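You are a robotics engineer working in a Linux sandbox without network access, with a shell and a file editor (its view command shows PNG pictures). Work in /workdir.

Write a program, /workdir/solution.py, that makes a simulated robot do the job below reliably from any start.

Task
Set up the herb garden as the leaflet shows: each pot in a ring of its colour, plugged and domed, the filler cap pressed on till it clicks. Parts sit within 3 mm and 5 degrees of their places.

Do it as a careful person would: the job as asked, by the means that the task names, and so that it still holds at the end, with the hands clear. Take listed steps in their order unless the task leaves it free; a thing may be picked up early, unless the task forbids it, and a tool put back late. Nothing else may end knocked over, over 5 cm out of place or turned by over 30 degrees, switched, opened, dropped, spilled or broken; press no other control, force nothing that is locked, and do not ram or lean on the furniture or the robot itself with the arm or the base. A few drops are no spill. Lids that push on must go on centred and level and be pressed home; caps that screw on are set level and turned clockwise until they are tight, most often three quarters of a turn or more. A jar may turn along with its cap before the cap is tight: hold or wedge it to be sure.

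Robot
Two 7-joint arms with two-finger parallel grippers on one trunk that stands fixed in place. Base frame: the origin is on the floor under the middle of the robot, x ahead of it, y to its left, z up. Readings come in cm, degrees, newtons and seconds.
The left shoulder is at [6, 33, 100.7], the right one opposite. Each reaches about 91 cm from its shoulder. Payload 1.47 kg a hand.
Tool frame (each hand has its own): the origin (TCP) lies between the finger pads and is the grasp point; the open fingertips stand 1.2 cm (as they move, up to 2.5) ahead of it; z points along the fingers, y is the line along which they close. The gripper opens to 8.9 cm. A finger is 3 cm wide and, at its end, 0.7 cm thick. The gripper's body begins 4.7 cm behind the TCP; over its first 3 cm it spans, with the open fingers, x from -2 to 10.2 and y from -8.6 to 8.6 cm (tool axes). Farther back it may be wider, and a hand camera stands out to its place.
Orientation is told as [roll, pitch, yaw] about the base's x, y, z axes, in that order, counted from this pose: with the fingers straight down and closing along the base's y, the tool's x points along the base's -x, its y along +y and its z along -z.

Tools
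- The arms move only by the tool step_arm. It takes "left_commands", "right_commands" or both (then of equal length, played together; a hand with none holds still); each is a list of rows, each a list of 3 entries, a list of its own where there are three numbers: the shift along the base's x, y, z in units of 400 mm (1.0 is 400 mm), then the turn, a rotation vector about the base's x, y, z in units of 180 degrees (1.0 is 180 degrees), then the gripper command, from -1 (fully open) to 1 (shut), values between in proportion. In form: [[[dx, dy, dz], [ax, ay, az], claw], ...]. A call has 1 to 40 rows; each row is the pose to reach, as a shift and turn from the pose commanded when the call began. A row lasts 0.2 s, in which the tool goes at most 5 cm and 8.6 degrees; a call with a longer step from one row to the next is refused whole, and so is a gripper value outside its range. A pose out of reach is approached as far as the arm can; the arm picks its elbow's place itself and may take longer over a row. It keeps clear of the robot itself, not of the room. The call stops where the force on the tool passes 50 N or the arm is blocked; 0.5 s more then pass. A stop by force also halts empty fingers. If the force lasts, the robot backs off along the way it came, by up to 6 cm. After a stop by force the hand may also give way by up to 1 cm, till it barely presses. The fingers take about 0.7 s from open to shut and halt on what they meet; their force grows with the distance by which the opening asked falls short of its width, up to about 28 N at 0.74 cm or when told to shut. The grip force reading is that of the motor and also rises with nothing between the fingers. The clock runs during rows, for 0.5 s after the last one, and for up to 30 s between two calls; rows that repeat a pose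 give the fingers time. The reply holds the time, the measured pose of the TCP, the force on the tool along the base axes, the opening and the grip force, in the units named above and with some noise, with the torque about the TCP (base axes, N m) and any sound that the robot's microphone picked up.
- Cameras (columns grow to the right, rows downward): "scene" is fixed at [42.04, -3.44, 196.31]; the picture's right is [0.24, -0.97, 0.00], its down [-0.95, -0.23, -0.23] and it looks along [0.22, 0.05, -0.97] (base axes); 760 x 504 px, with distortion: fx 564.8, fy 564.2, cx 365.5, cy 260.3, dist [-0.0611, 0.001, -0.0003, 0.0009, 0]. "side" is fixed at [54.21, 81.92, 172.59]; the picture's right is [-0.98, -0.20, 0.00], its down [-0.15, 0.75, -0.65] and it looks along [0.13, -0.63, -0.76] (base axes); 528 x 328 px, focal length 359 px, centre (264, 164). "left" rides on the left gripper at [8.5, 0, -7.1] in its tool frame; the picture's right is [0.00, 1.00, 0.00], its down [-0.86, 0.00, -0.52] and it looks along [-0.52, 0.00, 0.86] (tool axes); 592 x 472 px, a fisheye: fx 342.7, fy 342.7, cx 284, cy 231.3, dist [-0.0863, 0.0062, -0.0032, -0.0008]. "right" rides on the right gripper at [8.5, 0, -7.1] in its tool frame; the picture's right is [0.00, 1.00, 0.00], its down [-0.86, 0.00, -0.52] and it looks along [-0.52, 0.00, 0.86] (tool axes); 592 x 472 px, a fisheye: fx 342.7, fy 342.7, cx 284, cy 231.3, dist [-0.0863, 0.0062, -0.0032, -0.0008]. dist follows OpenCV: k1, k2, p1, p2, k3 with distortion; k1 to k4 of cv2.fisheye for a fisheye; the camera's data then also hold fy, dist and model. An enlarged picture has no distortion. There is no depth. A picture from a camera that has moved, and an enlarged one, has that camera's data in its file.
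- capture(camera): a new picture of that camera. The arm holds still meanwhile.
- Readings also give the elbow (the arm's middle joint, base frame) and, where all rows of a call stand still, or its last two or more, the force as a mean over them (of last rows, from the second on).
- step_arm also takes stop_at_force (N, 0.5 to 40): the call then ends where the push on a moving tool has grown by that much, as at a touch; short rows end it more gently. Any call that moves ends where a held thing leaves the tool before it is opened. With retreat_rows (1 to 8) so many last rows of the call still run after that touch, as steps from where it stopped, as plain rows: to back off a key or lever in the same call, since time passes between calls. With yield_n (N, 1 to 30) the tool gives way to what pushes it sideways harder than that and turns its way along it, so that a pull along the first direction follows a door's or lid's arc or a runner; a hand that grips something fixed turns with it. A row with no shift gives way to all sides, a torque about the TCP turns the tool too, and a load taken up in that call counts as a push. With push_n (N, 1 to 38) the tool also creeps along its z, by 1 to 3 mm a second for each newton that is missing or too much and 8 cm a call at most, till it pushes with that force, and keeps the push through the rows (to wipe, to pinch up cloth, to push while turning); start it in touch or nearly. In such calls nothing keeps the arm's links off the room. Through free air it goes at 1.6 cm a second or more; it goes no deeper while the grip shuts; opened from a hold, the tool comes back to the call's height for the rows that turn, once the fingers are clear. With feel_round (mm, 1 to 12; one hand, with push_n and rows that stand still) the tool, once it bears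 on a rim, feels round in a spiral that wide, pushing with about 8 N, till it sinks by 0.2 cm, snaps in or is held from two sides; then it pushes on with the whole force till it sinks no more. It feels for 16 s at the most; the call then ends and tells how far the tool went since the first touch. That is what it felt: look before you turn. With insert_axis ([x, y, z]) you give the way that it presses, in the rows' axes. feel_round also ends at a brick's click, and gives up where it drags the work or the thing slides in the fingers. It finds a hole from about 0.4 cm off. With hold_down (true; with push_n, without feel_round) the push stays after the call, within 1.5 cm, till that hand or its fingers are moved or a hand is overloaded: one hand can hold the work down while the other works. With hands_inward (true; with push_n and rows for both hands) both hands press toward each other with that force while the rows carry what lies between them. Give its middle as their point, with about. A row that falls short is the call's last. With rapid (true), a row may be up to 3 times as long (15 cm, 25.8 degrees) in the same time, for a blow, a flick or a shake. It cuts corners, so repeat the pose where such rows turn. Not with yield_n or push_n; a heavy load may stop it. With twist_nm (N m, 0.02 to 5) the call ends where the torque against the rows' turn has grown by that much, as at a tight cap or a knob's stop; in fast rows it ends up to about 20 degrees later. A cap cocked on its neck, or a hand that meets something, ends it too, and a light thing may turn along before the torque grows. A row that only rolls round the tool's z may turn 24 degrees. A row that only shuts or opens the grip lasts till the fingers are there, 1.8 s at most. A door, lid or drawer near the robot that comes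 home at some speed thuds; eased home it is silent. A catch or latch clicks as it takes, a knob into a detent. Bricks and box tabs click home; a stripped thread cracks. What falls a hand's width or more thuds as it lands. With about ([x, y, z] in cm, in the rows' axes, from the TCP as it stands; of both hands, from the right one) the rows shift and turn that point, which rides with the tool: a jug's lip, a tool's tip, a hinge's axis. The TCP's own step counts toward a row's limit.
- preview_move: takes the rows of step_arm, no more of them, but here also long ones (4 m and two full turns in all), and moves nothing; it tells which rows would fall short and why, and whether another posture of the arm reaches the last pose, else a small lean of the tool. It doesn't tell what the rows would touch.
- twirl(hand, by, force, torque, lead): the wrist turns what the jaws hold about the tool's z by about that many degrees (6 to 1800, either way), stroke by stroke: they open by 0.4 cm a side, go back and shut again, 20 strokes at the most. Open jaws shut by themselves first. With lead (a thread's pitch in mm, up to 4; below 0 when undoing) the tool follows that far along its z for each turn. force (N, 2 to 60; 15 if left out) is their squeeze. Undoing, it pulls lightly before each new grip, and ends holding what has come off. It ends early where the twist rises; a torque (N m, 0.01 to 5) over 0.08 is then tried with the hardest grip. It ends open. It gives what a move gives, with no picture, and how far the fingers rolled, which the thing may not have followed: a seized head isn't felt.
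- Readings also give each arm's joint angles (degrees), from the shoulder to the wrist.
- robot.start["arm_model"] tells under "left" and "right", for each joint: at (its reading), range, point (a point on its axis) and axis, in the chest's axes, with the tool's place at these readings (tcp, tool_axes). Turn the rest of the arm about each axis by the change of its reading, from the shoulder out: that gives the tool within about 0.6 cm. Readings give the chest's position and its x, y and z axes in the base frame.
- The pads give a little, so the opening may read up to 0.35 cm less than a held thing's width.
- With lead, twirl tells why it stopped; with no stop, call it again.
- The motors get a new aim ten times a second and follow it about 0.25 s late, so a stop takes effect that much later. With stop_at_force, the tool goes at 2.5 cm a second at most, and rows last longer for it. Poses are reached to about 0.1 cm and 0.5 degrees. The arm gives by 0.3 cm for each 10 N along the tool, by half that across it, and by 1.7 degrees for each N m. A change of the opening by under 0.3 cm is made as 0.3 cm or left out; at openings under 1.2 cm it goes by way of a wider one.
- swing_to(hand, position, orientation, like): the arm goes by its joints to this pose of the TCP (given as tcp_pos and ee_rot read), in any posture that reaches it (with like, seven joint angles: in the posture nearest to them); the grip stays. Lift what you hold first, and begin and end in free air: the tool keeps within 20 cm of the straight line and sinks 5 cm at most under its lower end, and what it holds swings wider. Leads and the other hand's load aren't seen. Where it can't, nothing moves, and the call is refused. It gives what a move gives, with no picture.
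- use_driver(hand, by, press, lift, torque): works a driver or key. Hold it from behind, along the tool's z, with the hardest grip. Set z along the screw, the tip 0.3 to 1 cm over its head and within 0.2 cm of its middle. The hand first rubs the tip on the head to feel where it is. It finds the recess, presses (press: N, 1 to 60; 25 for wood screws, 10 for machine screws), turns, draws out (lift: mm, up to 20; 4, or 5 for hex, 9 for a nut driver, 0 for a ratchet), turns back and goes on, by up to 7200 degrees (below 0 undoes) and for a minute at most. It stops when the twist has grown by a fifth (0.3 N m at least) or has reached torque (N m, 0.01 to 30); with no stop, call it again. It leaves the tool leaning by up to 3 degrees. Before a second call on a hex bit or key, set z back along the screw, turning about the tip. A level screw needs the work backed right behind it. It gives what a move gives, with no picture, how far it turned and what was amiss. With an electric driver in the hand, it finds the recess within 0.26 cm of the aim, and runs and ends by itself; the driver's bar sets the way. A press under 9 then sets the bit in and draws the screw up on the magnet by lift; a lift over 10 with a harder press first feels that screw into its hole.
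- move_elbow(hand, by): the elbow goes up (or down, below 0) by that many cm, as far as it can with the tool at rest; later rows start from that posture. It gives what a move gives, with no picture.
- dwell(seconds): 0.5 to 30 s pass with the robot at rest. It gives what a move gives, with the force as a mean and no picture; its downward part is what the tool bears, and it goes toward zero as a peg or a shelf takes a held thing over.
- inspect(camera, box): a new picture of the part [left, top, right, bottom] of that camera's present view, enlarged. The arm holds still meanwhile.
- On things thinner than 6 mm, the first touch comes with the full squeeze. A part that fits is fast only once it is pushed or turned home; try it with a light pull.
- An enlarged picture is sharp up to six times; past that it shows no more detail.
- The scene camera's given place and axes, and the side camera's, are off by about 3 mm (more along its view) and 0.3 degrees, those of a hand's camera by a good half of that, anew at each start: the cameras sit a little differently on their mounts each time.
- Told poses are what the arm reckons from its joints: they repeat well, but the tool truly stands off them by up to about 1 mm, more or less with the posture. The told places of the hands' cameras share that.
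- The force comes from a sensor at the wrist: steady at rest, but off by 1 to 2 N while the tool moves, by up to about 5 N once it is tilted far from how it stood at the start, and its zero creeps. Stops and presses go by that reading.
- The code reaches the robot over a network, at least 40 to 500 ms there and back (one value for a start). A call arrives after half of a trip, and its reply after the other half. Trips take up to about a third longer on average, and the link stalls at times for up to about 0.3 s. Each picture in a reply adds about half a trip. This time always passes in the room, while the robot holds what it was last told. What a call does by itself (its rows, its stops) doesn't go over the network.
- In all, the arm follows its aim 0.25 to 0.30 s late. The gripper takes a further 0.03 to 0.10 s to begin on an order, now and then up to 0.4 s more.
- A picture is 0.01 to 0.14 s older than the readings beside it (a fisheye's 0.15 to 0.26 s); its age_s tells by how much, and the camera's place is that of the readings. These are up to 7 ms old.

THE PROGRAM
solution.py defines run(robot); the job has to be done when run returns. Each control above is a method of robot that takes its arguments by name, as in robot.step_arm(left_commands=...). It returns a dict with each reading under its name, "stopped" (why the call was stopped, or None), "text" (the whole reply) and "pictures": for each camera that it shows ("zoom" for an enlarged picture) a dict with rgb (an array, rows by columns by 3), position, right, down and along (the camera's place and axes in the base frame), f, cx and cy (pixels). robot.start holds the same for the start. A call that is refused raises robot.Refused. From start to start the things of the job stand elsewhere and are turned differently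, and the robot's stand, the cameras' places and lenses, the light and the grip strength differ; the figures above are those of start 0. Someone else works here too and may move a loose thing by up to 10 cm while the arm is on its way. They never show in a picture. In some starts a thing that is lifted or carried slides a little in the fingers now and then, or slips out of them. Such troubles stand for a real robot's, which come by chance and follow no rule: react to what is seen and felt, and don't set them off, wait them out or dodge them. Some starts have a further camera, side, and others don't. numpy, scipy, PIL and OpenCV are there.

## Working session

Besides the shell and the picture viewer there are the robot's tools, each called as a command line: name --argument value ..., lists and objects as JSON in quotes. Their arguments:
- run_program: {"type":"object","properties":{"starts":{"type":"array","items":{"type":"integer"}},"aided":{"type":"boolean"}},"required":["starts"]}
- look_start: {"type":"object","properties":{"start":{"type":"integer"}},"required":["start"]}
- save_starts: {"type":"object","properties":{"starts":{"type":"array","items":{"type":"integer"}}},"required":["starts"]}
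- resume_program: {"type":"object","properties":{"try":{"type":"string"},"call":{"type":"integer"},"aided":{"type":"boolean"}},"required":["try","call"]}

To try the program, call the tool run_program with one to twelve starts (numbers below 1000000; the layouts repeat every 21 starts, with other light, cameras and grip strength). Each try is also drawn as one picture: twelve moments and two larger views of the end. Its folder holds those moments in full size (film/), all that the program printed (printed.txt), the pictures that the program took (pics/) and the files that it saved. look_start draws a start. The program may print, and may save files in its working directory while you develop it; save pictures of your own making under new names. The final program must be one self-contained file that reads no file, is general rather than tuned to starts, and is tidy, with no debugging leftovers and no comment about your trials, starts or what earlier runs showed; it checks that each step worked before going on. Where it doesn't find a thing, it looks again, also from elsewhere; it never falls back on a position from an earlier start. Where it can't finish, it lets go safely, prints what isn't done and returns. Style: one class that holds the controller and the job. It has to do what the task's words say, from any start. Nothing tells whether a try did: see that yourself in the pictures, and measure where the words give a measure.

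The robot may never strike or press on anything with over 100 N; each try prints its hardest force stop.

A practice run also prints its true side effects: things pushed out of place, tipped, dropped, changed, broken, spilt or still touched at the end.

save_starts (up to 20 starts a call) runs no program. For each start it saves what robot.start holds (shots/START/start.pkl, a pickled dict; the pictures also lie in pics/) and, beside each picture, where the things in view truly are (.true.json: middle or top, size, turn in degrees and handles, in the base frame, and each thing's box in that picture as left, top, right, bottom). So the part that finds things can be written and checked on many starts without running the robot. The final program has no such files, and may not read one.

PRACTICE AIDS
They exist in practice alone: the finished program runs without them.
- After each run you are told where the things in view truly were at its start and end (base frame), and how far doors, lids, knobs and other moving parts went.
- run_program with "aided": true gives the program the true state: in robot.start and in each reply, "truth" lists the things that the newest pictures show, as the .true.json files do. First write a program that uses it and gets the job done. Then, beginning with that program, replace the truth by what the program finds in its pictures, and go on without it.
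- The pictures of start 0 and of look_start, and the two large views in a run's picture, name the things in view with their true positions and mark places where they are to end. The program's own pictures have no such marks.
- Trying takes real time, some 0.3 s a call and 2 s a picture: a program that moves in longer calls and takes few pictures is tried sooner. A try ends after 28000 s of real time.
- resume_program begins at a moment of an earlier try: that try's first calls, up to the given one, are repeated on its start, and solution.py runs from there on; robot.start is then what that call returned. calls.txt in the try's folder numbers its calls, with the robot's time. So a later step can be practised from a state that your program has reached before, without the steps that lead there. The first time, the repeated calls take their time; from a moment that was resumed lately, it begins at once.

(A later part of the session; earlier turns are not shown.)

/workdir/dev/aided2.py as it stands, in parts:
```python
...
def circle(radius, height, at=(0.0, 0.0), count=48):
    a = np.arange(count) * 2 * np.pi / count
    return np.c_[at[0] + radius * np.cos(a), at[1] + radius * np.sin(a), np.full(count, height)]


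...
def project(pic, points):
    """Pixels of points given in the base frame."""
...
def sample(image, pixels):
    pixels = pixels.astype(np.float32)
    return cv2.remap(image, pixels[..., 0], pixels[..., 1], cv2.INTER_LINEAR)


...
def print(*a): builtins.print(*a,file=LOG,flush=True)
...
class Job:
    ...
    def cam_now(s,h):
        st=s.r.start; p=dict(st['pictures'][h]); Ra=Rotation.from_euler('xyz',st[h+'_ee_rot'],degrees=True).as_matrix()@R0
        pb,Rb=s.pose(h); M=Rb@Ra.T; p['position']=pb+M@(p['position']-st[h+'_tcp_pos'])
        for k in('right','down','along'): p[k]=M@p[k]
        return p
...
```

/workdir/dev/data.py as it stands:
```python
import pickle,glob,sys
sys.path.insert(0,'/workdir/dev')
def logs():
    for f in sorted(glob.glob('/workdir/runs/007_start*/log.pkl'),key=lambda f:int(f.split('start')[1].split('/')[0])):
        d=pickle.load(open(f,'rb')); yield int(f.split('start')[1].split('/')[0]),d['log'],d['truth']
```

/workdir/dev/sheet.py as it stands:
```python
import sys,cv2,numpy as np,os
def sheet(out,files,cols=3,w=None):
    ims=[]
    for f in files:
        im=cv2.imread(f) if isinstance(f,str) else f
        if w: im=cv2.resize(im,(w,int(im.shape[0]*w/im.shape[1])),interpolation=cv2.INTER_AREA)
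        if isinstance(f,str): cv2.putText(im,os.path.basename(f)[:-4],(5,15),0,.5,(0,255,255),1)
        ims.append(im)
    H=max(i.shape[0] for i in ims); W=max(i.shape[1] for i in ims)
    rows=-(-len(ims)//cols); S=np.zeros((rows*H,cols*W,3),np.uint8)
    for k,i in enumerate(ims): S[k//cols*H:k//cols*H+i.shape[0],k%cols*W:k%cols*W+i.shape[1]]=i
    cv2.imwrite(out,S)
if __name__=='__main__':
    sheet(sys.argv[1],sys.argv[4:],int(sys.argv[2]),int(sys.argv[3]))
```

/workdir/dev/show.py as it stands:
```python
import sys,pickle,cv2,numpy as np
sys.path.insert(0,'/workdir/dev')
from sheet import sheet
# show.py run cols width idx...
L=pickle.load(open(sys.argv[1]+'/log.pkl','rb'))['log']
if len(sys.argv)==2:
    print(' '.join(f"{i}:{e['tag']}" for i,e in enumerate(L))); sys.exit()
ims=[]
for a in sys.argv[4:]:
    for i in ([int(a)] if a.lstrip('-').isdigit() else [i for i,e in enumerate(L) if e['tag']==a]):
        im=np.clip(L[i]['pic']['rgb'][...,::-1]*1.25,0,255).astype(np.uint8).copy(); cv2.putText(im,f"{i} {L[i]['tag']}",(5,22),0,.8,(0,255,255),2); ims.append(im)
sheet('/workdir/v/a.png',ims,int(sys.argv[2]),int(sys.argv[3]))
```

run_program --starts '[0,1,3,4,5,6,7,8]' --aided true

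```text
start 0: the program crashed; ended at 365 s after 259 calls; force stops 0; side effects: none; picture: runs/009_start0/film.png
truly, at the start (base frame, cm): herb garden tank middle [81.2, 8.0, 78.7], turned -90.0 degrees; pot deck middle [83.2, 38.0, 79.3], turned -90.0 degrees; green net pot middle [63.0, 47.0, 78.5], turned -90.0 degrees; peat plug middle [65.2, 17.9, 78.9], turned -85.0 degrees; grow dome middle [63.1, -11.6, 78.7], turned -88.0 degrees; yellow net pot middle [62.9, 28.0, 78.5], turned 0.0 degrees; peat plug middle [60.8, 13.5, 78.9], turned -85.0 degrees; grow dome middle [70.7, -16.7, 78.7], turned -88.0 degrees; purple net pot middle [70.2, 38.0, 78.5], turned -90.0 degrees; peat plug middle [65.9, 10.0, 78.9], turned -85.0 degrees; grow dome middle [63.5, -22.4, 78.7], turned -88.0 degrees; purple net pot middle [70.2, 47.0, 78.5], turned -90.0 degrees; peat plug middle [61.4, 5.6, 78.9], turned -85.0 degrees; grow dome middle [71.1, -27.5, 78.7], turned -88.0 degrees; green net pot middle [70.2, 29.0, 78.5], turned -90.0 degrees; peat plug middle [66.5, 2.0, 78.9], turned -85.0 degrees
truly, at the end (base frame, cm): herb garden tank middle [81.1, 7.9, 78.7], turned -90.0 degrees; pot deck middle [81.2, 7.9, 82.1], turned -90.0 degrees; green net pot middle [85.1, 17.3, 80.3], turned -115.0 degrees; peat plug middle [85.1, 17.4, 81.1], turned -84.0 degrees; grow dome middle [85.1, 17.4, 83.6], turned -60.0 degrees; yellow net pot middle [77.3, 2.4, 80.3], turned 2.0 degrees; peat plug middle [85.1, 2.4, 81.1], turned -85.0 degrees; grow dome middle [85.1, 2.4, 83.6], turned -68.0 degrees; purple net pot middle [77.4, 17.3, 80.3], turned -95.0 degrees; peat plug middle [77.4, 2.5, 81.1], turned -88.0 degrees; grow dome middle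 [77.4, 2.4, 83.6], turned -47.0 degrees; purple net pot middle [85.0, 2.3, 80.3], turned -112.0 degrees; peat plug middle [77.4, 17.4, 81.1], turned -70.0 degrees; grow dome middle [77.4, 17.4, 83.6], turned -58.0 degrees; green net pot middle [77.3, 9.8, 80.3], turned -84.0 degrees; peat plug middle [77.3, 9.9, 81.1], turned -71.0 degrees
Traceback (most recent call last):
  File "solution.py", line 371, in run
    try: j.run()
         ~~~~~^^
  File "solution.py", line 360, in run
    q=C[0]; goal=on(10.75,-4)+.1*UP; h,az,tilt=s.transfer(q,goal,s.plan(q,goal,('right',)))
                 ~~^^^^^^^^^^
  File "solution.py", line 338, in <lambda>
    top=d['foot_top_z'][1]-2.8; Rd=turn([0,0,d['yaw']+90]); on=lambda u,v:np.array([*d['centre'][:2],top])+Rd@[v,-u,0]
                                                                                     ~^^^^^^^^^^
IndexError: only integers, slices (`:`), ellipsis (`...`), numpy.newaxis (`None`) and integer or boolean arrays are valid indices

start 1: the program crashed; ended at 406 s after 259 calls; force stops 0; side effects: none; picture: runs/009_start1/film.png
truly, at the start (base frame, cm): herb garden tank middle [76.2, 8.0, 78.7], turned -90.0 degrees; pot deck middle [77.2, 37.8, 79.3], turned -91.0 degrees; green net pot middle [57.1, 47.1, 78.5], turned -91.0 degrees; peat plug middle [62.1, 18.5, 78.9], turned -90.0 degrees; grow dome middle [59.0, -11.7, 78.7], turned -90.0 degrees; yellow net pot middle [56.9, 29.1, 78.5], turned -91.0 degrees; peat plug middle [56.5, 12.8, 78.9], turned 171.0 degrees; grow dome middle [66.5, -17.0, 78.7], turned -90.0 degrees; purple net pot middle [64.2, 38.0, 78.5], turned -91.0 degrees; peat plug middle [62.1, 10.5, 78.9], turned -90.0 degrees; grow dome middle [59.3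, -19.0, 78.7], turned 104.0 degrees; purple net pot middle [64.3, 47.0, 78.5], turned -91.0 degrees; peat plug middle [57.3, 6.5, 78.9], turned -90.0 degrees; grow dome middle [66.5, -27.8, 78.7], turned -90.0 degrees; green net pot middle [64.1, 29.0, 78.5], turned -91.0 degrees; peat plug middle [62.1, 2.5, 78.9], turned -90.0 degrees
truly, at the end (base frame, cm): herb garden tank middle [76.1, 7.9, 78.7], turned -90.0 degrees; pot deck middle [76.2, 7.8, 82.1], turned -90.0 degrees; green net pot middle [80.2, 17.3, 80.3], turned -106.0 degrees; peat plug middle [80.1, 17.2, 81.1], turned -86.0 degrees; grow dome middle [80.2, 17.4, 83.6], turned -61.0 degrees; yellow net pot middle [72.2, 2.3, 80.3], turned -91.0 degrees; peat plug middle [80.1, 2.2, 81.1], turned 171.0 degrees; grow dome middle [80.1, 2.3, 83.6], turned -72.0 degrees; purple net pot middle [72.4, 17.4, 80.3], turned -99.0 degrees; peat plug middle [72.3, 2.3, 81.1], turned -93.0 degrees; grow dome middle [72.2, 2.4, 83.6], turned 144.0 degrees; purple net pot middle [80.1, 2.2, 80.3], turned -107.0 degrees; peat plug middle [72.4, 17.4, 81.1], turned -76.0 degrees; grow dome middle [72.4, 17.4, 83.6], turned -58.0 degrees; green net pot middle [72.2, 9.8, 80.3], turned -86.0 degrees; peat plug middle [72.3, 9.8, 81.1], turned -81.0 degrees
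Traceback (most recent call last):
  File "solution.py", line 371, in run
    try: j.run()
         ~~~~~^^
  File "solution.py", line 360, in run
    q=C[0]; goal=on(10.75,-4)+.1*UP; h,az,tilt=s.transfer(q,goal,s.plan(q,goal,('right',)))
                 ~~^^^^^^^^^^
  File "solution.py", line 338, in <lambda>
    top=d['foot_top_z'][1]-2.8; Rd=turn([0,0,d['yaw']+90]); on=lambda u,v:np.array([*d['centre'][:2],top])+Rd@[v,-u,0]
                                                                                     ~^^^^^^^^^^
IndexError: only integers, slices (`:`), ellipsis (`...`), numpy.newaxis (`None`) and integer or boolean arrays are valid indices

start 3: the program crashed; ended at 332 s after 259 calls; force stops 0; side effects: none; picture: runs/009_start3/film.png
truly, at the start (base frame, cm): herb garden tank middle [76.2, 13.0, 78.7], turned -90.0 degrees; pot deck middle [78.2, 43.0, 79.3], turned -90.0 degrees; green net pot middle [58.0, 52.0, 78.5], turned -90.0 degrees; peat plug middle [62.1, 23.5, 78.9], turned -90.0 degrees; grow dome middle [59.0, -9.5, 78.7], turned 72.0 degrees; yellow net pot middle [57.7, 35.8, 78.5], turned 169.0 degrees; peat plug middle [57.3, 19.5, 78.9], turned -90.0 degrees; grow dome middle [66.3, -11.1, 78.7], turned -87.0 degrees; purple net pot middle [65.2, 43.0, 78.5], turned -90.0 degrees; peat plug middle [62.1, 15.5, 78.9], turned -90.0 degrees; grow dome middle [59.2, -16.8, 78.7], turned -87.0 degrees; purple net pot middle [65.2, 52.0, 78.5], turned -90.0 degrees; peat plug middle [57.3, 11.5, 78.9], turned -90.0 degrees; grow dome middle [66.8, -21.9, 78.7], turned -87.0 degrees; green net pot middle [65.2, 34.0, 78.5], turned -90.0 degrees; peat plug middle [62.1, 7.5, 78.9], turned -90.0 degrees
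truly, at the end (base frame, cm): herb garden tank middle [76.2, 12.9, 78.7], turned -90.0 degrees; pot deck middle [76.2, 12.9, 82.1], turned -90.0 degrees; green net pot middle [80.2, 22.4, 80.3], turned -118.0 degrees; peat plug middle [80.2, 22.4, 81.1], turned -88.0 degrees; grow dome middle [80.3, 22.4, 83.6], turned 112.0 degrees; yellow net pot middle [72.3, 7.4, 80.3], turned 165.0 degrees; peat plug middle [80.2, 7.3, 81.1], turned -94.0 degrees; grow dome middle [80.1, 7.4, 83.6], turned -70.0 degrees; purple net pot middle [72.3, 22.4, 80.3], turned -99.0 degrees; peat plug middle [72.3, 7.4, 81.1], turned -94.0 degrees; grow dome middle [72.3, 7.3, 83.6], turned -48.0 degrees; purple net pot middle [80.1, 7.4, 80.3], turned -116.0 degrees; peat plug middle [72.3, 22.4, 81.1], turned -77.0 degrees; grow dome middle [72.3, 22.4, 83.6], turned -55.0 degrees; green net pot middle [72.3, 14.8, 80.3], turned -96.0 degrees; peat plug middle [72.3, 14.8, 81.1], turned -81.0 degrees
Traceback (most recent call last):
  File "solution.py", line 371, in run
    try: j.run()
         ~~~~~^^
  File "solution.py", line 360, in run
    q=C[0]; goal=on(10.75,-4)+.1*UP; h,az,tilt=s.transfer(q,goal,s.plan(q,goal,('right',)))
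                 ~~^^^^^^^^^^
  File "solution.py", line 338, in <lambda>
    top=d['foot_top_z'][1]-2.8; Rd=turn([0,0,d['yaw']+90]); on=lambda u,v:np.array([*d['centre'][:2],top])+Rd@[v,-u,0]
                                                                                     ~^^^^^^^^^^
IndexError: only integers, slices (`:`), ellipsis (`...`), numpy.newaxis (`None`) and integer or boolean arrays are valid indices

start 4: the program crashed; ended at 381 s after 259 calls; force stops 0; side effects: none; picture: runs/009_start4/film.png
truly, at the start (base frame, cm): herb garden tank middle [81.2, 13.0, 78.7], turned -90.0 degrees; pot deck middle [83.2, 43.0, 79.3], turned -90.0 degrees; green net pot middle [63.0, 52.0, 78.5], turned -90.0 degrees; peat plug middle [67.1, 23.5, 78.9], turned -90.0 degrees; grow dome middle [63.8, -8.4, 78.7], turned -85.0 degrees; yellow net pot middle [63.0, 34.0, 78.5], turned -90.0 degrees; peat plug middle [62.3, 19.5, 78.9], turned -90.0 degrees; grow dome middle [71.6, -13.1, 78.7], turned -85.0 degrees; purple net pot middle [70.2, 43.0, 78.5], turned -90.0 degrees; peat plug middle [67.1, 15.5, 78.9], turned -90.0 degrees; grow dome middle [63.8, -17.3, 78.7], turned 40.0 degrees; purple net pot middle [70.2, 52.0, 78.5], turned -90.0 degrees; peat plug middle [62.3, 11.5, 78.9], turned -90.0 degrees; grow dome middle [72.9, -21.3, 78.7], turned -22.0 degrees; green net pot middle [70.2, 34.0, 78.5], turned -90.0 degrees; peat plug middle [67.1, 7.5, 78.9], turned -90.0 degrees
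truly, at the end (base frame, cm): herb garden tank middle [81.2, 13.0, 78.7], turned -90.0 degrees; pot deck middle [81.0, 12.9, 83.2], turned -85.0 degrees; green net pot middle [84.0, 22.6, 81.4], turned -115.0 degrees; peat plug middle [84.0, 22.6, 82.2], turned -88.0 degrees; grow dome middle [84.0, 22.6, 84.7], turned -52.0 degrees; yellow net pot middle [77.7, 7.1, 81.4], turned -81.0 degrees; peat plug middle [85.3, 7.8, 82.2], turned -94.0 degrees; grow dome middle [85.4, 7.8, 84.7], turned -67.0 degrees; purple net pot middle [76.3, 21.9, 81.4], turned -108.0 degrees; peat plug middle [77.6, 7.0, 82.2], turned -95.0 degrees; grow dome middle [77.7, 7.2, 84.7], turned 59.0 degrees; purple net pot middle [85.4, 7.8, 81.4], turned -124.0 degrees; peat plug middle [76.2, 21.8, 82.2], turned -79.0 degrees; grow dome middle [76.4, 22.0, 84.7], turned 8.0 degrees; green net pot middle [77.0, 14.5, 81.4], turned -106.0 degrees; peat plug middle [76.9, 14.3, 82.2], turned -82.0 degrees
Traceback (most recent call last):
  File "solution.py", line 371, in run
    try: j.run()
         ~~~~~^^
  File "solution.py", line 360, in run
    q=C[0]; goal=on(10.75,-4)+.1*UP; h,az,tilt=s.transfer(q,goal,s.plan(q,goal,('right',)))
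                 ~~^^^^^^^^^^
  File "solution.py", line 338, in <lambda>
    top=d['foot_top_z'][1]-2.8; Rd=turn([0,0,d['yaw']+90]); on=lambda u,v:np.array([*d['centre'][:2],top])+Rd@[v,-u,0]
                                                                                     ~^^^^^^^^^^
IndexError: only integers, slices (`:`), ellipsis (`...`), numpy.newaxis (`None`) and integer or boolean arrays are valid indices

start 5: the program crashed; ended at 339 s after 259 calls; force stops 0; side effects: none; picture: runs/009_start5/film.png
truly, at the start (base frame, cm): herb garden tank middle [76.2, 13.0, 78.7], turned -90.0 degrees; pot deck middle [78.2, 43.0, 79.3], turned -90.0 degrees; green net pot middle [58.0, 52.0, 78.5], turned -90.0 degrees; peat plug middle [62.1, 23.5, 78.9], turned -90.0 degrees; grow dome middle [59.0, -6.7, 78.7], turned -86.0 degrees; yellow net pot middle [56.6, 35.2, 78.5], turned 93.0 degrees; peat plug middle [56.4, 17.6, 78.9], turned 74.0 degrees; grow dome middle [66.8, -11.5, 78.7], turned -86.0 degrees; purple net pot middle [65.2, 43.0, 78.5], turned -90.0 degrees; peat plug middle [62.1, 15.5, 78.9], turned -90.0 degrees; grow dome middle [60.3, -20.7, 78.7], turned 94.0 degrees; purple net pot middle [65.2, 52.0, 78.5], turned -90.0 degrees; peat plug middle [57.3, 11.5, 78.9], turned -90.0 degrees; grow dome middle [67.5, -22.3, 78.7], turned -86.0 degrees; green net pot middle [65.2, 34.0, 78.5], turned -90.0 degrees; peat plug middle [62.1, 7.5, 78.9], turned -90.0 degrees
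truly, at the end (base frame, cm): herb garden tank middle [76.0, 12.8, 78.7], turned -90.0 degrees; pot deck middle [76.1, 12.7, 82.1], turned -90.0 degrees; green net pot middle [80.1, 22.1, 80.3], turned -117.0 degrees; peat plug middle [80.1, 22.2, 81.1], turned -88.0 degrees; grow dome middle [80.1, 22.2, 83.6], turned -57.0 degrees; yellow net pot middle [72.1, 7.1, 80.3], turned 89.0 degrees; peat plug middle [80.0, 7.1, 81.1], turned 71.0 degrees; grow dome middle [80.0, 7.1, 83.6], turned -69.0 degrees; purple net pot middle [70.7, 39.0, 78.5], turned -90.0 degrees; peat plug middle [72.2, 7.2, 81.1], turned -95.0 degrees; grow dome middle [72.2, 7.1, 83.6], turned 136.0 degrees; purple net pot middle [80.0, 7.1, 80.3], turned -116.0 degrees; peat plug middle [72.3, 22.2, 79.1], turned -79.0 degrees; grow dome middle [72.2, 22.2, 83.3], turned -54.0 degrees; green net pot middle [72.2, 14.6, 80.3], turned -96.0 degrees; peat plug middle [72.1, 14.7, 81.1], turned -82.0 degrees
Traceback (most recent call last):
  File "solution.py", line 371, in run
    try: j.run()
         ~~~~~^^
  File "solution.py", line 360, in run
    q=C[0]; goal=on(10.75,-4)+.1*UP; h,az,tilt=s.transfer(q,goal,s.plan(q,goal,('right',)))
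                 ~~^^^^^^^^^^
  File "solution.py", line 338, in <lambda>
    top=d['foot_top_z'][1]-2.8; Rd=turn([0,0,d['yaw']+90]); on=lambda u,v:np.array([*d['centre'][:2],top])+Rd@[v,-u,0]
                                                                                     ~^^^^^^^^^^
IndexError: only integers, slices (`:`), ellipsis (`...`), numpy.newaxis (`None`) and integer or boolean arrays are valid indices

start 6: the program crashed; ended at 410 s after 259 calls; force stops 0; side effects: none; picture: runs/009_start6/film.png
truly, at the start (base frame, cm): herb garden tank middle [81.2, 8.0, 78.7], turned -90.0 degrees; pot deck middle [83.2, 38.0, 79.3], turned -90.0 degrees; green net pot middle [63.0, 47.0, 78.5], turned -90.0 degrees; peat plug middle [65.1, 18.2, 78.9], turned -84.0 degrees; grow dome middle [62.0, -12.3, 78.7], turned -85.0 degrees; yellow net pot middle [61.8, 30.8, 78.5], turned 169.0 degrees; peat plug middle [60.8, 13.7, 78.9], turned -84.0 degrees; grow dome middle [69.9, -17.1, 78.7], turned -85.0 degrees; purple net pot middle [70.2, 38.0, 78.5], turned -90.0 degrees; peat plug middle [66.0, 10.2, 78.9], turned -84.0 degrees; grow dome middle [63.0, -23.1, 78.7], turned -85.0 degrees; purple net pot middle [70.2, 47.0, 78.5], turned -90.0 degrees; peat plug middle [61.6, 5.8, 78.9], turned -84.0 degrees; grow dome middle [70.9, -27.8, 78.7], turned -85.0 degrees; green net pot middle [70.2, 29.0, 78.5], turned -90.0 degrees; peat plug middle [66.8, 2.3, 78.9], turned -84.0 degrees
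truly, at the end (base frame, cm): herb garden tank middle [81.2, 8.0, 78.7], turned -90.0 degrees; pot deck middle [80.9, 7.8, 83.2], turned -84.0 degrees; green net pot middle [83.7, 17.6, 81.4], turned -115.0 degrees; peat plug middle [83.7, 17.7, 82.2], turned -82.0 degrees; grow dome middle [83.8, 17.7, 84.7], turned -56.0 degrees; yellow net pot middle [77.6, 1.9, 81.4], turned 176.0 degrees; peat plug middle [85.4, 2.7, 82.2], turned -85.0 degrees; grow dome middle [85.4, 2.8, 84.7], turned -67.0 degrees; purple net pot middle [76.1, 16.9, 81.4], turned -107.0 degrees; peat plug middle [77.6, 1.9, 82.2], turned -87.0 degrees; grow dome middle [77.7, 1.9, 84.7], turned -64.0 degrees; purple net pot middle [85.3, 2.7, 81.4], turned -124.0 degrees; peat plug middle [76.1, 16.9, 82.2], turned -70.0 degrees; grow dome middle [76.0, 16.9, 84.7], turned -54.0 degrees; green net pot middle [76.8, 9.5, 81.4], turned -104.0 degrees; peat plug middle [76.9, 9.4, 82.2], turned -75.0 degrees
Traceback (most recent call last):
  File "solution.py", line 371, in run
    try: j.run()
         ~~~~~^^
  File "solution.py", line 360, in run
    q=C[0]; goal=on(10.75,-4)+.1*UP; h,az,tilt=s.transfer(q,goal,s.plan(q,goal,('right',)))
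                 ~~^^^^^^^^^^
  File "solution.py", line 338, in <lambda>
    top=d['foot_top_z'][1]-2.8; Rd=turn([0,0,d['yaw']+90]); on=lambda u,v:np.array([*d['centre'][:2],top])+Rd@[v,-u,0]
                                                                                     ~^^^^^^^^^^
IndexError: only integers, slices (`:`), ellipsis (`...`), numpy.newaxis (`None`) and integer or boolean arrays are valid indices

start 7: the program crashed; ended at 445 s after 259 calls; force stops 0; side effects: none; picture: runs/009_start7/film.png
truly, at the start (base frame, cm): herb garden tank middle [76.2, 8.0, 78.7], turned -90.0 degrees; pot deck middle [76.8, 39.1, 79.3], turned -86.0 degrees; green net pot middle [56.0, 46.8, 78.5], turned -86.0 degrees; peat plug middle [62.1, 18.5, 78.9], turned -90.0 degrees; grow dome middle [75.6, -10.6, 78.3], turned -62.0 degrees; yellow net pot middle [57.2, 28.9, 78.5], turned -86.0 degrees; peat plug middle [57.3, 14.5, 78.9], turned -90.0 degrees; grow dome middle [63.9, -16.8, 78.7], turned -91.0 degrees; purple net pot middle [63.8, 38.3, 78.5], turned -86.0 degrees; peat plug middle [62.1, 10.5, 78.9], turned -90.0 degrees; grow dome middle [56.3, -22.1, 78.7], turned -91.0 degrees; purple net pot middle [63.2, 47.3, 78.5], turned -86.0 degrees; peat plug middle [56.2, 9.2, 78.9], turned 29.0 degrees; grow dome middle [63.4, -30.6, 78.7], turned -26.0 degrees; green net pot middle [64.0, 31.3, 78.5], turned 6.0 degrees; peat plug middle [62.1, 2.5, 78.9], turned -90.0 degrees
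truly, at the end (base frame, cm): herb garden tank middle [76.1, 7.9, 78.7], turned -90.0 degrees; pot deck middle [76.2, 7.9, 82.1], turned -90.0 degrees; green net pot middle [79.9, 17.4, 80.3], turned -103.0 degrees; peat plug middle [79.9, 17.4, 81.1], turned -85.0 degrees; grow dome middle [79.9, 17.4, 83.6], turned -43.0 degrees; yellow net pot middle [72.3, 2.4, 80.3], turned -84.0 degrees; peat plug middle [80.1, 2.4, 81.1], turned -107.0 degrees; grow dome middle [80.0, 2.3, 83.6], turned -73.0 degrees; purple net pot middle [73.9, 51.3, 78.9], turned -168.0 degrees; peat plug middle [72.3, 2.3, 81.1], turned -93.0 degrees; grow dome middle [72.2, 2.4, 83.6], turned -49.0 degrees; purple net pot middle [80.1, 2.3, 80.3], turned -104.0 degrees; peat plug middle [72.3, 17.4, 79.1], turned 38.0 degrees; grow dome middle [72.3, 17.3, 83.3], turned 9.0 degrees; green net pot middle [72.3, 9.8, 80.3], turned 28.0 degrees; peat plug middle [72.2, 9.9, 81.1], turned -81.0 degrees
Traceback (most recent call last):
  File "solution.py", line 371, in run
    try: j.run()
         ~~~~~^^
  File "solution.py", line 360, in run
    q=C[0]; goal=on(10.75,-4)+.1*UP; h,az,tilt=s.transfer(q,goal,s.plan(q,goal,('right',)))
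                 ~~^^^^^^^^^^
  File "solution.py", line 338, in <lambda>
    top=d['foot_top_z'][1]-2.8; Rd=turn([0,0,d['yaw']+90]); on=lambda u,v:np.array([*d['centre'][:2],top])+Rd@[v,-u,0]
                                                                                     ~^^^^^^^^^^
IndexError: only integers, slices (`:`), ellipsis (`...`), numpy.newaxis (`None`) and integer or boolean arrays are valid indices

start 8: the program crashed; ended at 364 s after 259 calls; force stops 0; side effects: none; picture: runs/009_start8/film.png
truly, at the start (base frame, cm): herb garden tank middle [83.1, 8.1, 78.7], turned -89.0 degrees; pot deck middle [83.2, 38.0, 79.3], turned -90.0 degrees; green net pot middle [61.6, 46.7, 78.5], turned 146.0 degrees; peat plug middle [67.1, 17.0, 78.9], turned -90.0 degrees; grow dome middle [63.1, -14.4, 78.7], turned 163.0 degrees; yellow net pot middle [63.0, 29.0, 78.5], turned -90.0 degrees; peat plug middle [62.3, 13.1, 78.9], turned -90.0 degrees; grow dome middle [71.0, -18.2, 78.7], turned -86.0 degrees; purple net pot middle [70.2, 38.0, 78.5], turned -90.0 degrees; peat plug middle [67.5, 7.2, 78.9], turned -25.0 degrees; grow dome middle [64.2, -22.8, 78.7], turned 171.0 degrees; purple net pot middle [70.2, 47.0, 78.5], turned -90.0 degrees; peat plug middle [62.2, 5.1, 78.9], turned -90.0 degrees; grow dome middle [71.8, -29.0, 78.7], turned -86.0 degrees; green net pot middle [70.2, 29.0, 78.5], turned -90.0 degrees; peat plug middle [67.0, 1.0, 78.9], turned -90.0 degrees
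truly, at the end (base frame, cm): herb garden tank middle [83.0, 7.9, 78.7], turned -89.0 degrees; pot deck middle [83.0, 7.9, 82.1], turned -89.0 degrees; green net pot middle [86.7, 17.5, 80.3], turned 123.0 degrees; peat plug middle [86.8, 17.4, 81.1], turned -86.0 degrees; grow dome middle [86.8, 17.5, 83.6], turned -169.0 degrees; yellow net pot middle [79.2, 2.2, 80.3], turned -87.0 degrees; peat plug middle [87.0, 2.4, 81.1], turned -93.0 degrees; grow dome middle [87.0, 2.5, 83.6], turned -68.0 degrees; purple net pot middle [78.8, 17.2, 80.3], turned -96.0 degrees; peat plug middle [79.2, 2.3, 81.1], turned -24.0 degrees; grow dome middle [79.2, 2.1, 83.6], turned -147.0 degrees; purple net pot middle [87.0, 2.5, 80.3], turned -114.0 degrees; peat plug middle [78.9, 17.3, 81.1], turned -76.0 degrees; grow dome middle [72.2, 1.2, 78.5], turned -48.0 degrees; green net pot middle [79.1, 9.8, 80.3], turned -84.0 degrees; peat plug middle [79.2, 9.9, 81.1], turned -81.0 degrees
Traceback (most recent call last):
  File "solution.py", line 371, in run
    try: j.run()
         ~~~~~^^
  File "solution.py", line 360, in run
    q=C[0]; goal=on(10.75,-4)+.1*UP; h,az,tilt=s.transfer(q,goal,s.plan(q,goal,('right',)))
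                 ~~^^^^^^^^^^
  File "solution.py", line 338, in <lambda>
    top=d['foot_top_z'][1]-2.8; Rd=turn([0,0,d['yaw']+90]); on=lambda u,v:np.array([*d['centre'][:2],top])+Rd@[v,-u,0]
                                                                                     ~^^^^^^^^^^
IndexError: only integers, slices (`:`), ellipsis (`...`), numpy.newaxis (`None`) and integer or boolean arrays are valid indices
```

```bash
cd /workdir; c(){ sed -E 's/np.float64//g; s/array//g; s/err \[[^]]*\] \[[^]]*\] //; s/\[ *-?[0-9]+ +-?[0-9]+ +-?[0-9]+ +-?[0-9]+ +-?[0-9]+ +-?[0-9]+ +-?[0-9]+\]//; s/ +/ /g' | cut -c1-${1:-170}; }; for s in 5 7 8; do echo "--- $s"; grep -B5 -A6 -E "!!!" runs/009_start$s/log.txt | c 200; done; for s in 0 1 3 4 6; do grep -c '!!!' runs/009_start$s/log.txt; done; for s in 4 6 5; do echo "--- $s"; sed -n '/^grip/,/== tank/p' runs/009_start$s/log.txt | head -19 | c 110; done
```

```text
--- 5
--- 7
 rel [-0.02 0.02 0.03] 0 [63.8 38.3 79.4]
 == lifted ([63.8, 38.3, 81.5], [79.4, 83.7], 0)
carry^ l [63.79 38.3 91.19] w 3.81 0.2 F [-0.3, -0.1, -0.2] t 142.7 stopped in row 2 (left hand): the held thing left the tool; the commanded pose is now the measured one 
 SOUND {'heard': 'thud'} : [0.0, 0.02, 100.69] | chest axes: [[1.0, 0.0, 0.0], [0.0, 1.0, 0.0], [0.0, 0.0, 1.0]] | heard: thud | stopped in row 2 (left hand): the held thing left the tool; the command
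 rel [ 5.84 10.64 -9.83] 96 [69.7 48.9 75.5]
!!! ODD stopped in row 2 (left hand): the held thing left the tool; the commanded pose is now the measured one
dwell l [63.72 38.33 91.19] w 3.81 0.1 F [-0.6, -0.3, 0.0] t 145.6 
 rel [10.04 13.04 -9.32] 17 [73.9 51.3 76. ]
up l [63.72 38.33 97.19] w 8.89 0.1 F [-0.1, -0.1, 0.0] t 147.6 
up l [ 59.72 38.33 102. ] w 8.89 0.1 F [-0.1, -0.3, -0.3] t 149.6 
swing l [ 34. 62. 108.] w 8.89 0.0 F [-0.1, -0.1, -0.3] t 151.5 
LOST [('purple net pot', [73.9, 51.3, 78.9], 17), ('purple net pot', [80.0, 2.3, 80.3], 0)]
--- 8
0
0
1
0
0
--- 4
grip l [82.88 41.3 81.55] w 2.05 27.6 F [0.4, 0.2, 2.2] t 23.4 
lift l [82.88 41.3 87.55] w 2.05 27.9 F [0.1, 0.3, -1.5] t 25.5 
 == deck up ('pot deck', ([0. , 1.75]), (5.3), [83.5, 87.0], 0, -90.0)
carry l [80.88 11.3 87.65] w 2.05 28.0 F [0.0, 0.4, -1.7] t 29.1 
 == deck over ('pot deck', ([-0.1, -0.1]), (1.8), [83.3, 87.2], 1, -87.0)
A l [80.98 11.49 86.85] w 2.05 27.7 F [0.1, 0.2, -1.2] t 30.7 
B l [80.98 11.49 85.7 ] w 2.05 28.3 F [-0.1, 0.5, -0.4] t 32.0 
 == B ('pot deck', ([-0.1, -0.1]), (2.9), [83.3, 87.2], 1, -87.0)
C l [80.48 10.99 85.7 ] w 2.05 27.1 F [-0.1, 0.2, -1.5] t 33.9 
T [-0.07, 0.01, -0.02] [81.2, 13.0, 78.7]
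D l [80.73 11.15 84.9 ] w 2.01 28.3 F [-2.1, -0.1, 5.8] t 35.8 
T [0.17, -0.04, -0.02] [81.2, 13.0, 78.7]
in l [80.88 11.3 83.95] w 2.01 27.7 F [0.0, 0.7, 0.4] t 37.5 stopped in row 4 (left hand): the force on the to
 == stop dz 1.186104948231801
open l [80.77 11.09 85.54] w 3.95 0.2 F [0.0, 0.0, 0.2] t 38.6 
away l [80.77 11.09 94.54] w 3.95 0.0 F [-0.2, 0.2, 0.3] t 40.5 
 == deck seated ('pot deck', ([-0.3, -0.3]), (0.0), [81.5, 84.9], 0, -85.0)
 == tank ('herb garden tank', ([0., 0.]), (-2.7), [76.0, 81.5], 0, -90.0)
grip l [62.79 51.93 82.31] w 4.1 10.6 F [-0.1, 0.1, 2.9] t 51.2 
--- 6
grip l [82.75 36.31 81.58] w 2.01 28.5 F [0.4, -1.0, 0.6] t 25.0 
lift l [82.75 36.31 87.58] w 2.01 27.3 F [-0.1, -1.0, -1.4] t 27.3 
 == deck up ('pot deck', ([0. , 1.75]), (5.3), [83.5, 87.0], 0, -90.0)
carry l [80.75 6.31 87.68] w 2.04 28.3 F [0.0, -0.7, -1.1] t 31.0 
 == deck over ('pot deck', ([-0.1, 0. ]), (1.7), [83.2, 87.1], 1, -86.0)
A l [80.86 6.51 86.87] w 2.04 27.9 F [0.3, -1.1, -1.3] t 32.9 
B l [80.86 6.51 85.72] w 2.04 27.6 F [-0.3, -1.0, 0.5] t 34.3 
 == B ('pot deck', ([-0.1, 0. ]), (2.8), [83.2, 87.1], 1, -86.0)
C l [80.36 6.01 85.72] w 2.04 27.8 F [0.0, -1.1, -1.2] t 36.4 
T [0.08, 0.04, 0.05] [81.2, 8.0, 78.7]
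D l [80.6 6.16 84.93] w 2.01 27.8 F [-1.4, -1.9, 6.9] t 38.4 
T [0.24, 0.04, 0.13] [81.2, 8.0, 78.7]
in l [80.75 6.31 83.98] w 2.01 27.7 F [0.2, -0.4, 1.0] t 40.0 stopped in row 4 (left hand): the force on the t
 == stop dz 1.3545511398109085
open l [80.65 6.12 85.73] w 3.94 0.1 F [-0.4, -0.9, 0.8] t 41.2 
away l [80.65 6.12 94.73] w 3.94 0.0 F [0.0, -0.9, 0.5] t 43.2 
 == deck seated ('pot deck', ([-0.3, -0.2]), (0.0), [81.5, 84.9], 0, -84.0)
 == tank ('herb garden tank', ([0., 0.]), (-2.7), [76.0, 81.5], 0, -90.0)
grip l [62.79 46.95 82.31] w 4.08 12.8 F [-0.4, -1.0, 0.3] t 54.0 
--- 5
grip l [77.88 41.3 81.55] w 2.04 23.5 F [-0.1, 0.4, 0.3] t 19.4 
lift l [77.88 41.3 87.55] w 2.04 24.0 F [0.1, 0.0, -1.9] t 21.5 
 == deck up ('pot deck', ([-0.1 , 1.65]), (5.4), [83.6, 87.0], 0, -90.0)
carry l [75.88 11.3 87.65] w 2.04 23.7 F [0.0, 0.4, -1.8] t 24.8 
 == deck over ('pot deck', ([-0.1, -0.1]), (2.2), [83.7, 87.1], 0, -90.0)
A l [75.98 11.49 86.85] w 2.04 24.4 F [0.4, 0.5, -2.0] t 25.9 
B l [75.98 11.49 85.7 ] w 2.04 23.6 F [0.1, 0.3, -2.0] t 27.1 
 == B ('pot deck', ([-0.1, -0.1]), (3.3), [83.7, 87.1], 0, -90.0)
C l [75.48 10.99 85.7 ] w 2.04 23.7 F [0.7, 2.6, -1.2] t 28.9 
T [-0.07, 0.07, -0.12] [76.1, 12.9, 78.7]
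D l [75.73 11.15 84.9 ] w 2.04 23.2 F [0.1, 0.3, -1.9] t 30.7 
T [-0.07, 0.02, -0.02] [76.0, 12.8, 78.7]
in l [75.88 11.3 83.95] w 2.04 24.1 F [-2.5, 0.5, 3.7] t 32.4 
 == stop dz 0.006104948231794083
open l [75.88 11.3 83.95] w 3.97 0.1 F [-0.1, -0.2, 0.2] t 34.2 
away l [75.88 11.3 92.95] w 3.97 0.0 F [0.2, 0.2, 0.0] t 36.0 
 == deck seated ('pot deck', ([-0.1, -0.2]), (-1.1), [80.4, 83.8], 0, -90.0)
 == tank ('herb garden tank', ([-0.2, -0.2]), (-2.7), [76.0, 81.5], 0, -90.0)
grip l [57.79 51.92 82.31] w 4.16 9.0 F [0.3, 0.0, 0.2] t 47.1 
```

```bash
cd /workdir && cat > dev/c.sh <<'EOF'
#!/bin/bash
sed -E 's/np.float64//g; s/array//g; s/err \[[^]]*\] \[[^]]*\] //; s/\[ *-?[0-9]+ +-?[0-9]+ +-?[0-9]+ +-?[0-9]+ +-?[0-9]+ +-?[0-9]+ +-?[0-9]+\]//; s/ +/ /g' | cut -c1-${1:-170}
EOF
chmod +x dev/c.sh
echo 3; grep -B4 -A3 '!!!' runs/009_start3/log.txt | dev/c.sh 130
echo 5; grep -A22 'PLAN pot \[65.2 43' runs/009_start5/log.txt | dev/c.sh 110
echo 8; grep -A24 'PLAN dome' runs/009_start8/log.txt | tail -25 | dev/c.sh 110
python3 - <<'EOF'
import re,glob,numpy as np
for f in sorted(glob.glob('/workdir/runs/009_*/log.txt')):
    L=open(f).read().split('\n'); out=[]; prev=None; kind=None
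    for i,l in enumerate(L):
        if l.startswith('PLAN'): kind=l.split()[1]; prev=np.zeros(3); pt=0
        if l.strip().startswith('rel') and not L[i-1].startswith('in '):
            m=re.match(r'\s*rel \[(.*?)\] (\S+)',l); v=np.array(m.group(1).split(),float); t=float(m.group(2))
            if np.abs(v-prev).max()>.22 or abs(t-pt)>1: out.append(f"{kind}:{L[i-1].split()[0]} {v} tilt {t}")
            prev=v; pt=t
    print(f[-13:-8],out)
EOF
```

```text
3
to^ l [79.88 7.51 96. ] w 5.71 0.1 F [-0.1, 0.3, -1.2] t 280.8 
to> l [ 59.01 -16.63 96. ] w 6.53 0.1 F [0.4, 0.6, -1.2] t 283.0 
tov l [ 59.01 -16.63 86.25] w 6.53 0.1 F [0.1, 0.4, -1.1] t 284.4 
 == hover ('grow dome', ([4.5, 3.8]), (0.0), [76.4, 80.9], 0, -91.0)
!!! MOVED
pre l [ 63.51 -12.83 83.25] w 6.53 0.0 F [0.2, 0.5, -1.3] t 285.7 
down l [ 63.51 -12.83 80.25] w 6.53 0.1 F [0.0, 0.3, -1.1] t 287.5 
grip l [ 63.51 -12.83 80.25] w 4.93 7.2 F [-0.1, 0.4, -1.1] t 288.9 
5
PLAN pot [65.2 43. 76.4] [72.2 22.3 78.2] ('left', 30, 0.3) 0.16 [[9.59, 2.28], [0.82, 0.76]]
to^ l [71.91 7.27 96. ] w 5.0 0.1 F [0.3, 0.4, 0.1] t 101.3 
to> l [64.98 42.96 96. ] w 5.88 0.0 F [0.7, 0.0, -0.1] t 103.8 
tov l [64.98 42.96 88.31] w 5.88 0.0 F [0.1, 0.3, 0.3] t 105.0 
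 == hover ('purple net pot', ([0., 0.]), (0.0), [76.4, 80.7], 0, -90.0)
pre l [64.98 42.96 85.31] w 5.88 0.2 F [0.4, -0.3, -0.1] t 106.0 
down l [64.98 42.96 82.31] w 5.88 0.1 F [-0.2, 0.2, 0.0] t 107.8 
grip l [64.98 42.96 82.31] w 3.8 0.1 F [0.2, 0.4, 0.3] t 108.8 
lift l [64.98 42.96 85.31] w 3.8 0.1 F [0.1, 0.2, 0.0] t 109.8 
 rel [ 5.46 -4.01 -3.05] 0 [70.7 39. 76.4]
 == lifted ([70.7, 39.0, 78.5], [76.4, 80.7], 0)
carry^ l [64.98 42.96 91.21] w 3.8 0.0 F [0.3, 0.2, 0.0] t 110.8 
 rel [ 5.54 -4.02 -8.92] 0 [70.7 39. 76.4]
carry> l [71.98 22.3 91.21] w 3.8 0.0 F [0.4, 0.2, 0.3] t 113.2 
 rel [-1.51 16.55 -8.88] 0 [70.7 39. 76.4]
carryv l [71.98 22.3 88.11] w 3.8 0.0 F [0.2, 0.4, 0.3] t 115.0 
 rel [-1.54 16.67 -5.82] 0 [70.7 39. 76.4]
 == held ('purple net pot', ([-1.54, 16.67]), (-5.82), [76.4, 80.7], 0, -90.0)
in l [71.98 22.3 83.71] w 3.8 0.3 F [0.2, 0.6, 2.7] t 118.2 
 rel [-1.55 16.62 -1.55] 0 [70.7 39. 76.4]
 == stop dz -0.28
open l [71.98 22.3 83.71] w 5.0 0.1 F [0.2, 0.5, 0.8] t 119.2 
away l [71.98 22.3 89.71] w 5.0 0.0 F [0.4, 0.2, 0.1] t 120.6 
8
PLAN dome [ 71.8 -29. 76.4] [78.9 17.4 81.3] ('right', 55, 0.4) 0.88 [[3.48, 9.0], [34.66, 1.16]]
up l [ 74.89 2.47 102. ] w 5.76 0.1 F [0.3, -0.2, 0.1] t 334.0 
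swing l [ 34. 62. 108.] w 5.76 0.0 F [0.3, -0.1, -0.2] t 337.2 
to> r [ 70.58 -29.07 96. ] w 6.48 0.2 F [0.0, -0.3, 0.2] t 341.1 
tov r [ 70.58 -29.07 86.1 ] w 6.48 0.1 F [-0.1, 0.0, 0.0] t 342.6 
 == hover ('grow dome', ([0., 0.]), (0.0), [76.4, 80.9], 0, -86.0)
pre r [ 70.58 -29.07 83.1 ] w 6.48 0.1 F [0.1, 0.1, 0.3] t 343.8 
down r [ 70.58 -29.07 80.1 ] w 6.48 0.0 F [-0.2, 0.1, 0.0] t 345.7 
grip r [ 70.58 -29.07 80.1 ] w 4.99 9.5 F [-0.1, 0.0, 0.1] t 347.5 
lift r [ 70.58 -29.07 83.1 ] w 4.99 9.2 F [0.0, 0.0, -0.2] t 348.6 
 rel [ 0.05 -0.01 0.05] 0 [ 71.8 -29. 79.5]
 == lifted ([71.8, -29.0, 81.7], [79.5, 84.0], 0)
carry^ r [ 70.58 -29.07 91.1 ] w 4.99 9.3 F [-0.1, 0.3, 0.0] t 349.6 
 rel [0.05 0.04 0. ] 0 [ 71.8 -29. 87.4]
carry> r [77.93 16.74 91.1 ] w 4.99 9.5 F [0.0, 0.1, 0.0] t 352.4 
 rel [-0.05 -0.03 -0.1 ] 0 [77.3 7.2 87.3]
carryv r [77.93 16.74 88.4 ] w 4.99 10.2 F [0.1, -0.2, 0.1] t 353.5 
 rel [-0.01 -0.02 -0.01] 0 [77.3 7.2 84.6]
 == held ('grow dome', ([-0.01, -0.02]), (-0.01), [84.6, 89.2], 0, -61.0)
in r [77.93 16.74 84.6 ] w 4.99 9.8 F [-0.5, 1.0, 0.9] t 355.6 stopped in row 6 (right hand): the force on the
 rel [-0.01 0.04 -0.08] 3 [77.3 7.4 83.5]
 == stop dz 2.25
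open r [76.24 6.8 87.25] w 5.71 0.0 F [-1.0, 2.0, 1.5] t 356.7 
away r [76.24 6.8 93.25] w 5.76 0.0 F [-0.1, 0.2, 0.4] t 358.4 
 == placed ('grow dome', ([7.87, 0.07]), (0.0), [81.3, 85.8], 0, -169.0)
tart0 ['dome:carry> [-0.05 -0.01 -0.09] tilt 2.0']
tart1 []
tart3 []
tart4 []
tart5 ['pot:lift [ 0.02 -0.23  0.  ] tilt 0.0', 'pot:lift [ 5.46 -4.01 -3.05] tilt 0.0', 'pot:carry^ [ 5.54 -4.02 -8.92] tilt 0.0', 'pot:carry> [-1.51 16.55 -8.88] tilt 0.0', 'pot:carryv [-1.54 16.67 -5.82] tilt 0.0', 'dome:lift [-0.08 -0.23 -0.04] tilt 0.0']
tart6 ['dome:carry> [ 0.   -0.05 -0.5 ] tilt 2.0']
tart7 ['pot:SOUND [ 5.84 10.64 -9.83] tilt 96.0', 'pot:dwell [10.04 13.04 -9.32] tilt 17.0']
tart8 []
```

```bash
cd /workdir
grep "carry> r" runs/009_start8/log.txt; python3 dev/show.py runs/009_start7 2 800 lost
```

```text
carry> r [77.93 16.74 91.1 ] err [ -1.65 -10.04  -0.03] [-0.3 -0.2 -6.9] w 4.99 9.5 F [0.0, 0.1, 0.0] [-149  -49  175   83  -15   -7   18] t 352.4  
```

View /workdir/v/a.png

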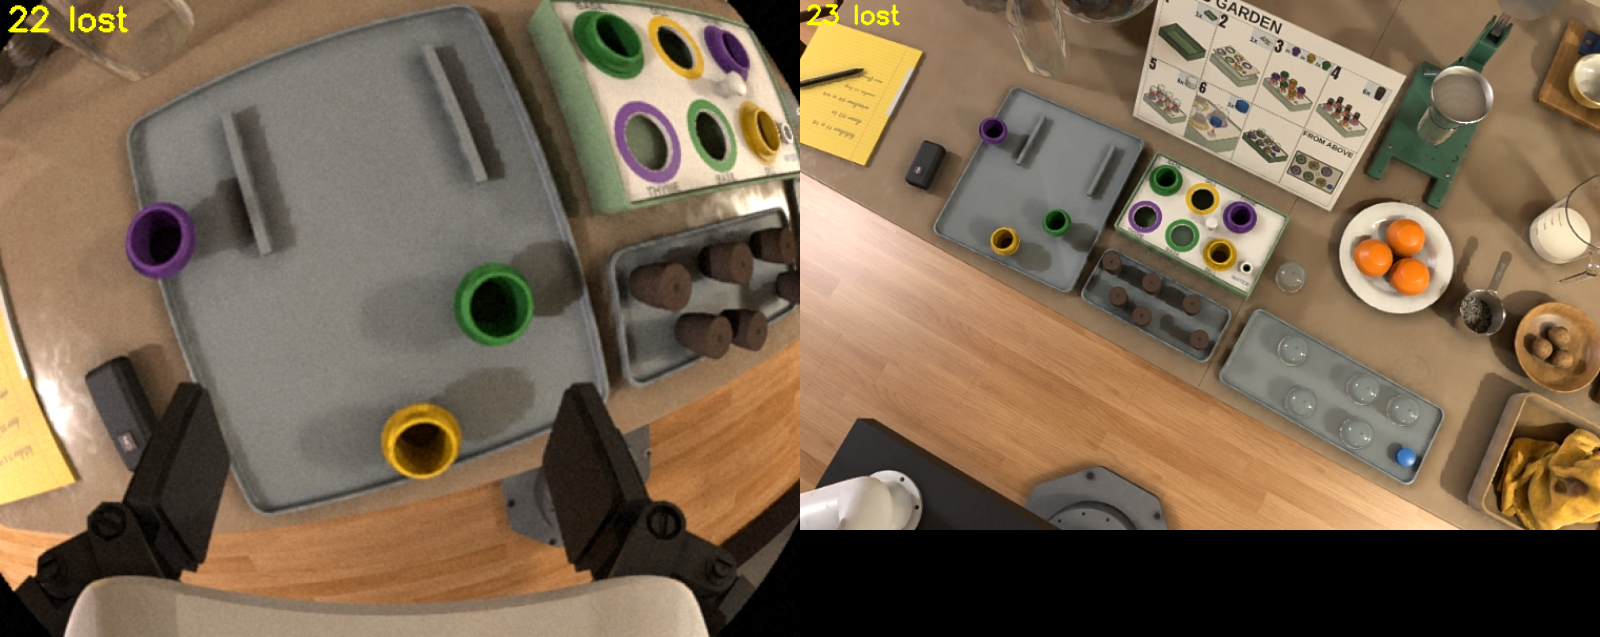

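```bash
cd /workdir && cat > dev/t6.py <<'EOF'
from dbg import *
import pickle,glob,json,collections
D=collections.defaultdict(list)
def add(pic,T,src):
    im=cv2.GaussianBlur(pic['rgb'].astype(np.float32),(0,0),.7); H,W=im.shape[:2]
    def put(n,P):
        uv=project(pic,P)
        if uv.min()<3 or (uv[:,0]>W-3).any() or (uv[:,1]>(H-3 if src!='hand' else H*.5)).any(): return
        D[n,src].append(np.median(sample(im,uv[None])[0],0))
    for t in T:
        c=np.array([*t['centre'][:2],t['foot_top_z'][0]]); n=t['name']
        if 'net pot' in n and c[2]<77: put(n.split()[0],c+circle(2.1,3.8))
        if 'plug' in n and c[2]<77: put('plug',c+circle(1,5.1))
        if 'dome' in n and 76.2<c[2]<77: put('dome',c+circle(1,2)); put('tray',c+circle(3.3,0))
        if 'tank' in n and T[1]['foot_top_z'][0]<78: put('tank',c+circle(5,0)); put('table',c+circle(1,0,(2,-19))); put('cap',c+circle(.5,2.3,(-17.5,-49)))
        if 'deck' in n and c[2]<78: put('deck',c+circle(1,.6,(3,-10.5)))
for f in glob.glob('/workdir/shots/*/start.pkl'):
    st=pickle.load(open(f,'rb')); T=json.load(open(glob.glob(f[:-9]+'pics/*scene.true.json')[0])); T=T if isinstance(T,list) else T['things']
    if 'centre' not in T[0]: print(T[0]); break
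    add(st['pictures']['scene'],T,'scene')
for f in glob.glob('/workdir/runs/00[789]*/log.pkl'):
    for e in pickle.load(open(f,'rb'))['log']:
        if e['tag'] in('hover','pot','plug','dome','tank','deck') and len(e['truth'])>0: 
            try: add(e['pic'],e['truth'],'hand')
            except IndexError: pass
for k in sorted(D):
    a=np.array(D[k]); hsv=cv2.cvtColor(a[None].astype(np.float32),cv2.COLOR_RGB2HSV)[0]; q=lambda x:np.percentile(x,[2,15,50,85,98]).round(2).tolist()
    print(k,len(a),'H',np.round(q(hsv[:,0])).astype(int),'S',np.round(q(hsv[:,1]),2),'V',np.round(q(hsv[:,2])).astype(int))
EOF
cd dev && python3 t6.py
```

```text
('cap', 'scene') 36 H [ 33  47 207 213 222] S [0.06 0.07 0.33 0.54 0.62] V [ 38  68  92 117 152]
('deck', 'hand') 21 H [23 30 34 43 46] S [0.09 0.14 0.21 0.26 0.38] V [133 145 158 189 202]
('deck', 'scene') 36 H [29 32 36 39 48] S [0.12 0.15 0.21 0.25 0.27] V [130 147 163 188 206]
('dome', 'hand') 101 H [ 26  44  54  93 166] S [0.06 0.07 0.12 0.17 0.32] V [ 66  75  87 107 115]
('dome', 'scene') 142 H [ 38  44  54  79 133] S [0.06 0.07 0.13 0.17 0.2 ] V [ 57  79  88 107 123]
('green', 'scene') 72 H [ 86 100 105 112 119] S [0.28 0.4  0.51 0.56 0.63] V [36 46 59 69 87]
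('plug', 'hand') 68 H [21 24 26 27 29] S [0.34 0.41 0.48 0.51 0.56] V [45 50 58 74 85]
('plug', 'scene') 180 H [24 25 27 29 35] S [0.25 0.38 0.44 0.48 0.51] V [33 46 52 62 72]
('purple', 'hand') 17 H [272 279 288 296 312] S [0.41 0.45 0.48 0.5  0.52] V [ 79  86 102 113 135]
('purple', 'scene') 72 H [276 284 295 307 323] S [0.23 0.33 0.4  0.46 0.49] V [34 44 58 69 89]
('table', 'hand') 18 H [24 26 31 35 36] S [0.34 0.38 0.43 0.53 0.6 ] V [ 73  81 102 124 136]
('table', 'scene') 36 H [29 30 32 33 36] S [0.32 0.41 0.47 0.5  0.52] V [ 66  80  89 106 120]
('tank', 'scene') 36 H [72 77 83 91 99] S [0.25 0.27 0.31 0.33 0.34] V [ 74  82  93 112 123]
('tray', 'hand') 49 H [ 34  40  50  78 145] S [0.06 0.08 0.15 0.19 0.23] V [ 65  72  82 106 112]
('tray', 'scene') 142 H [ 32  37  45  59 106] S [0.06 0.1  0.15 0.2  0.26] V [ 56  73  83 102 115]
('yellow', 'scene') 36 H [36 39 42 45 48] S [0.6  0.7  0.78 0.84 0.86] V [ 60  71  96 124 141]
```

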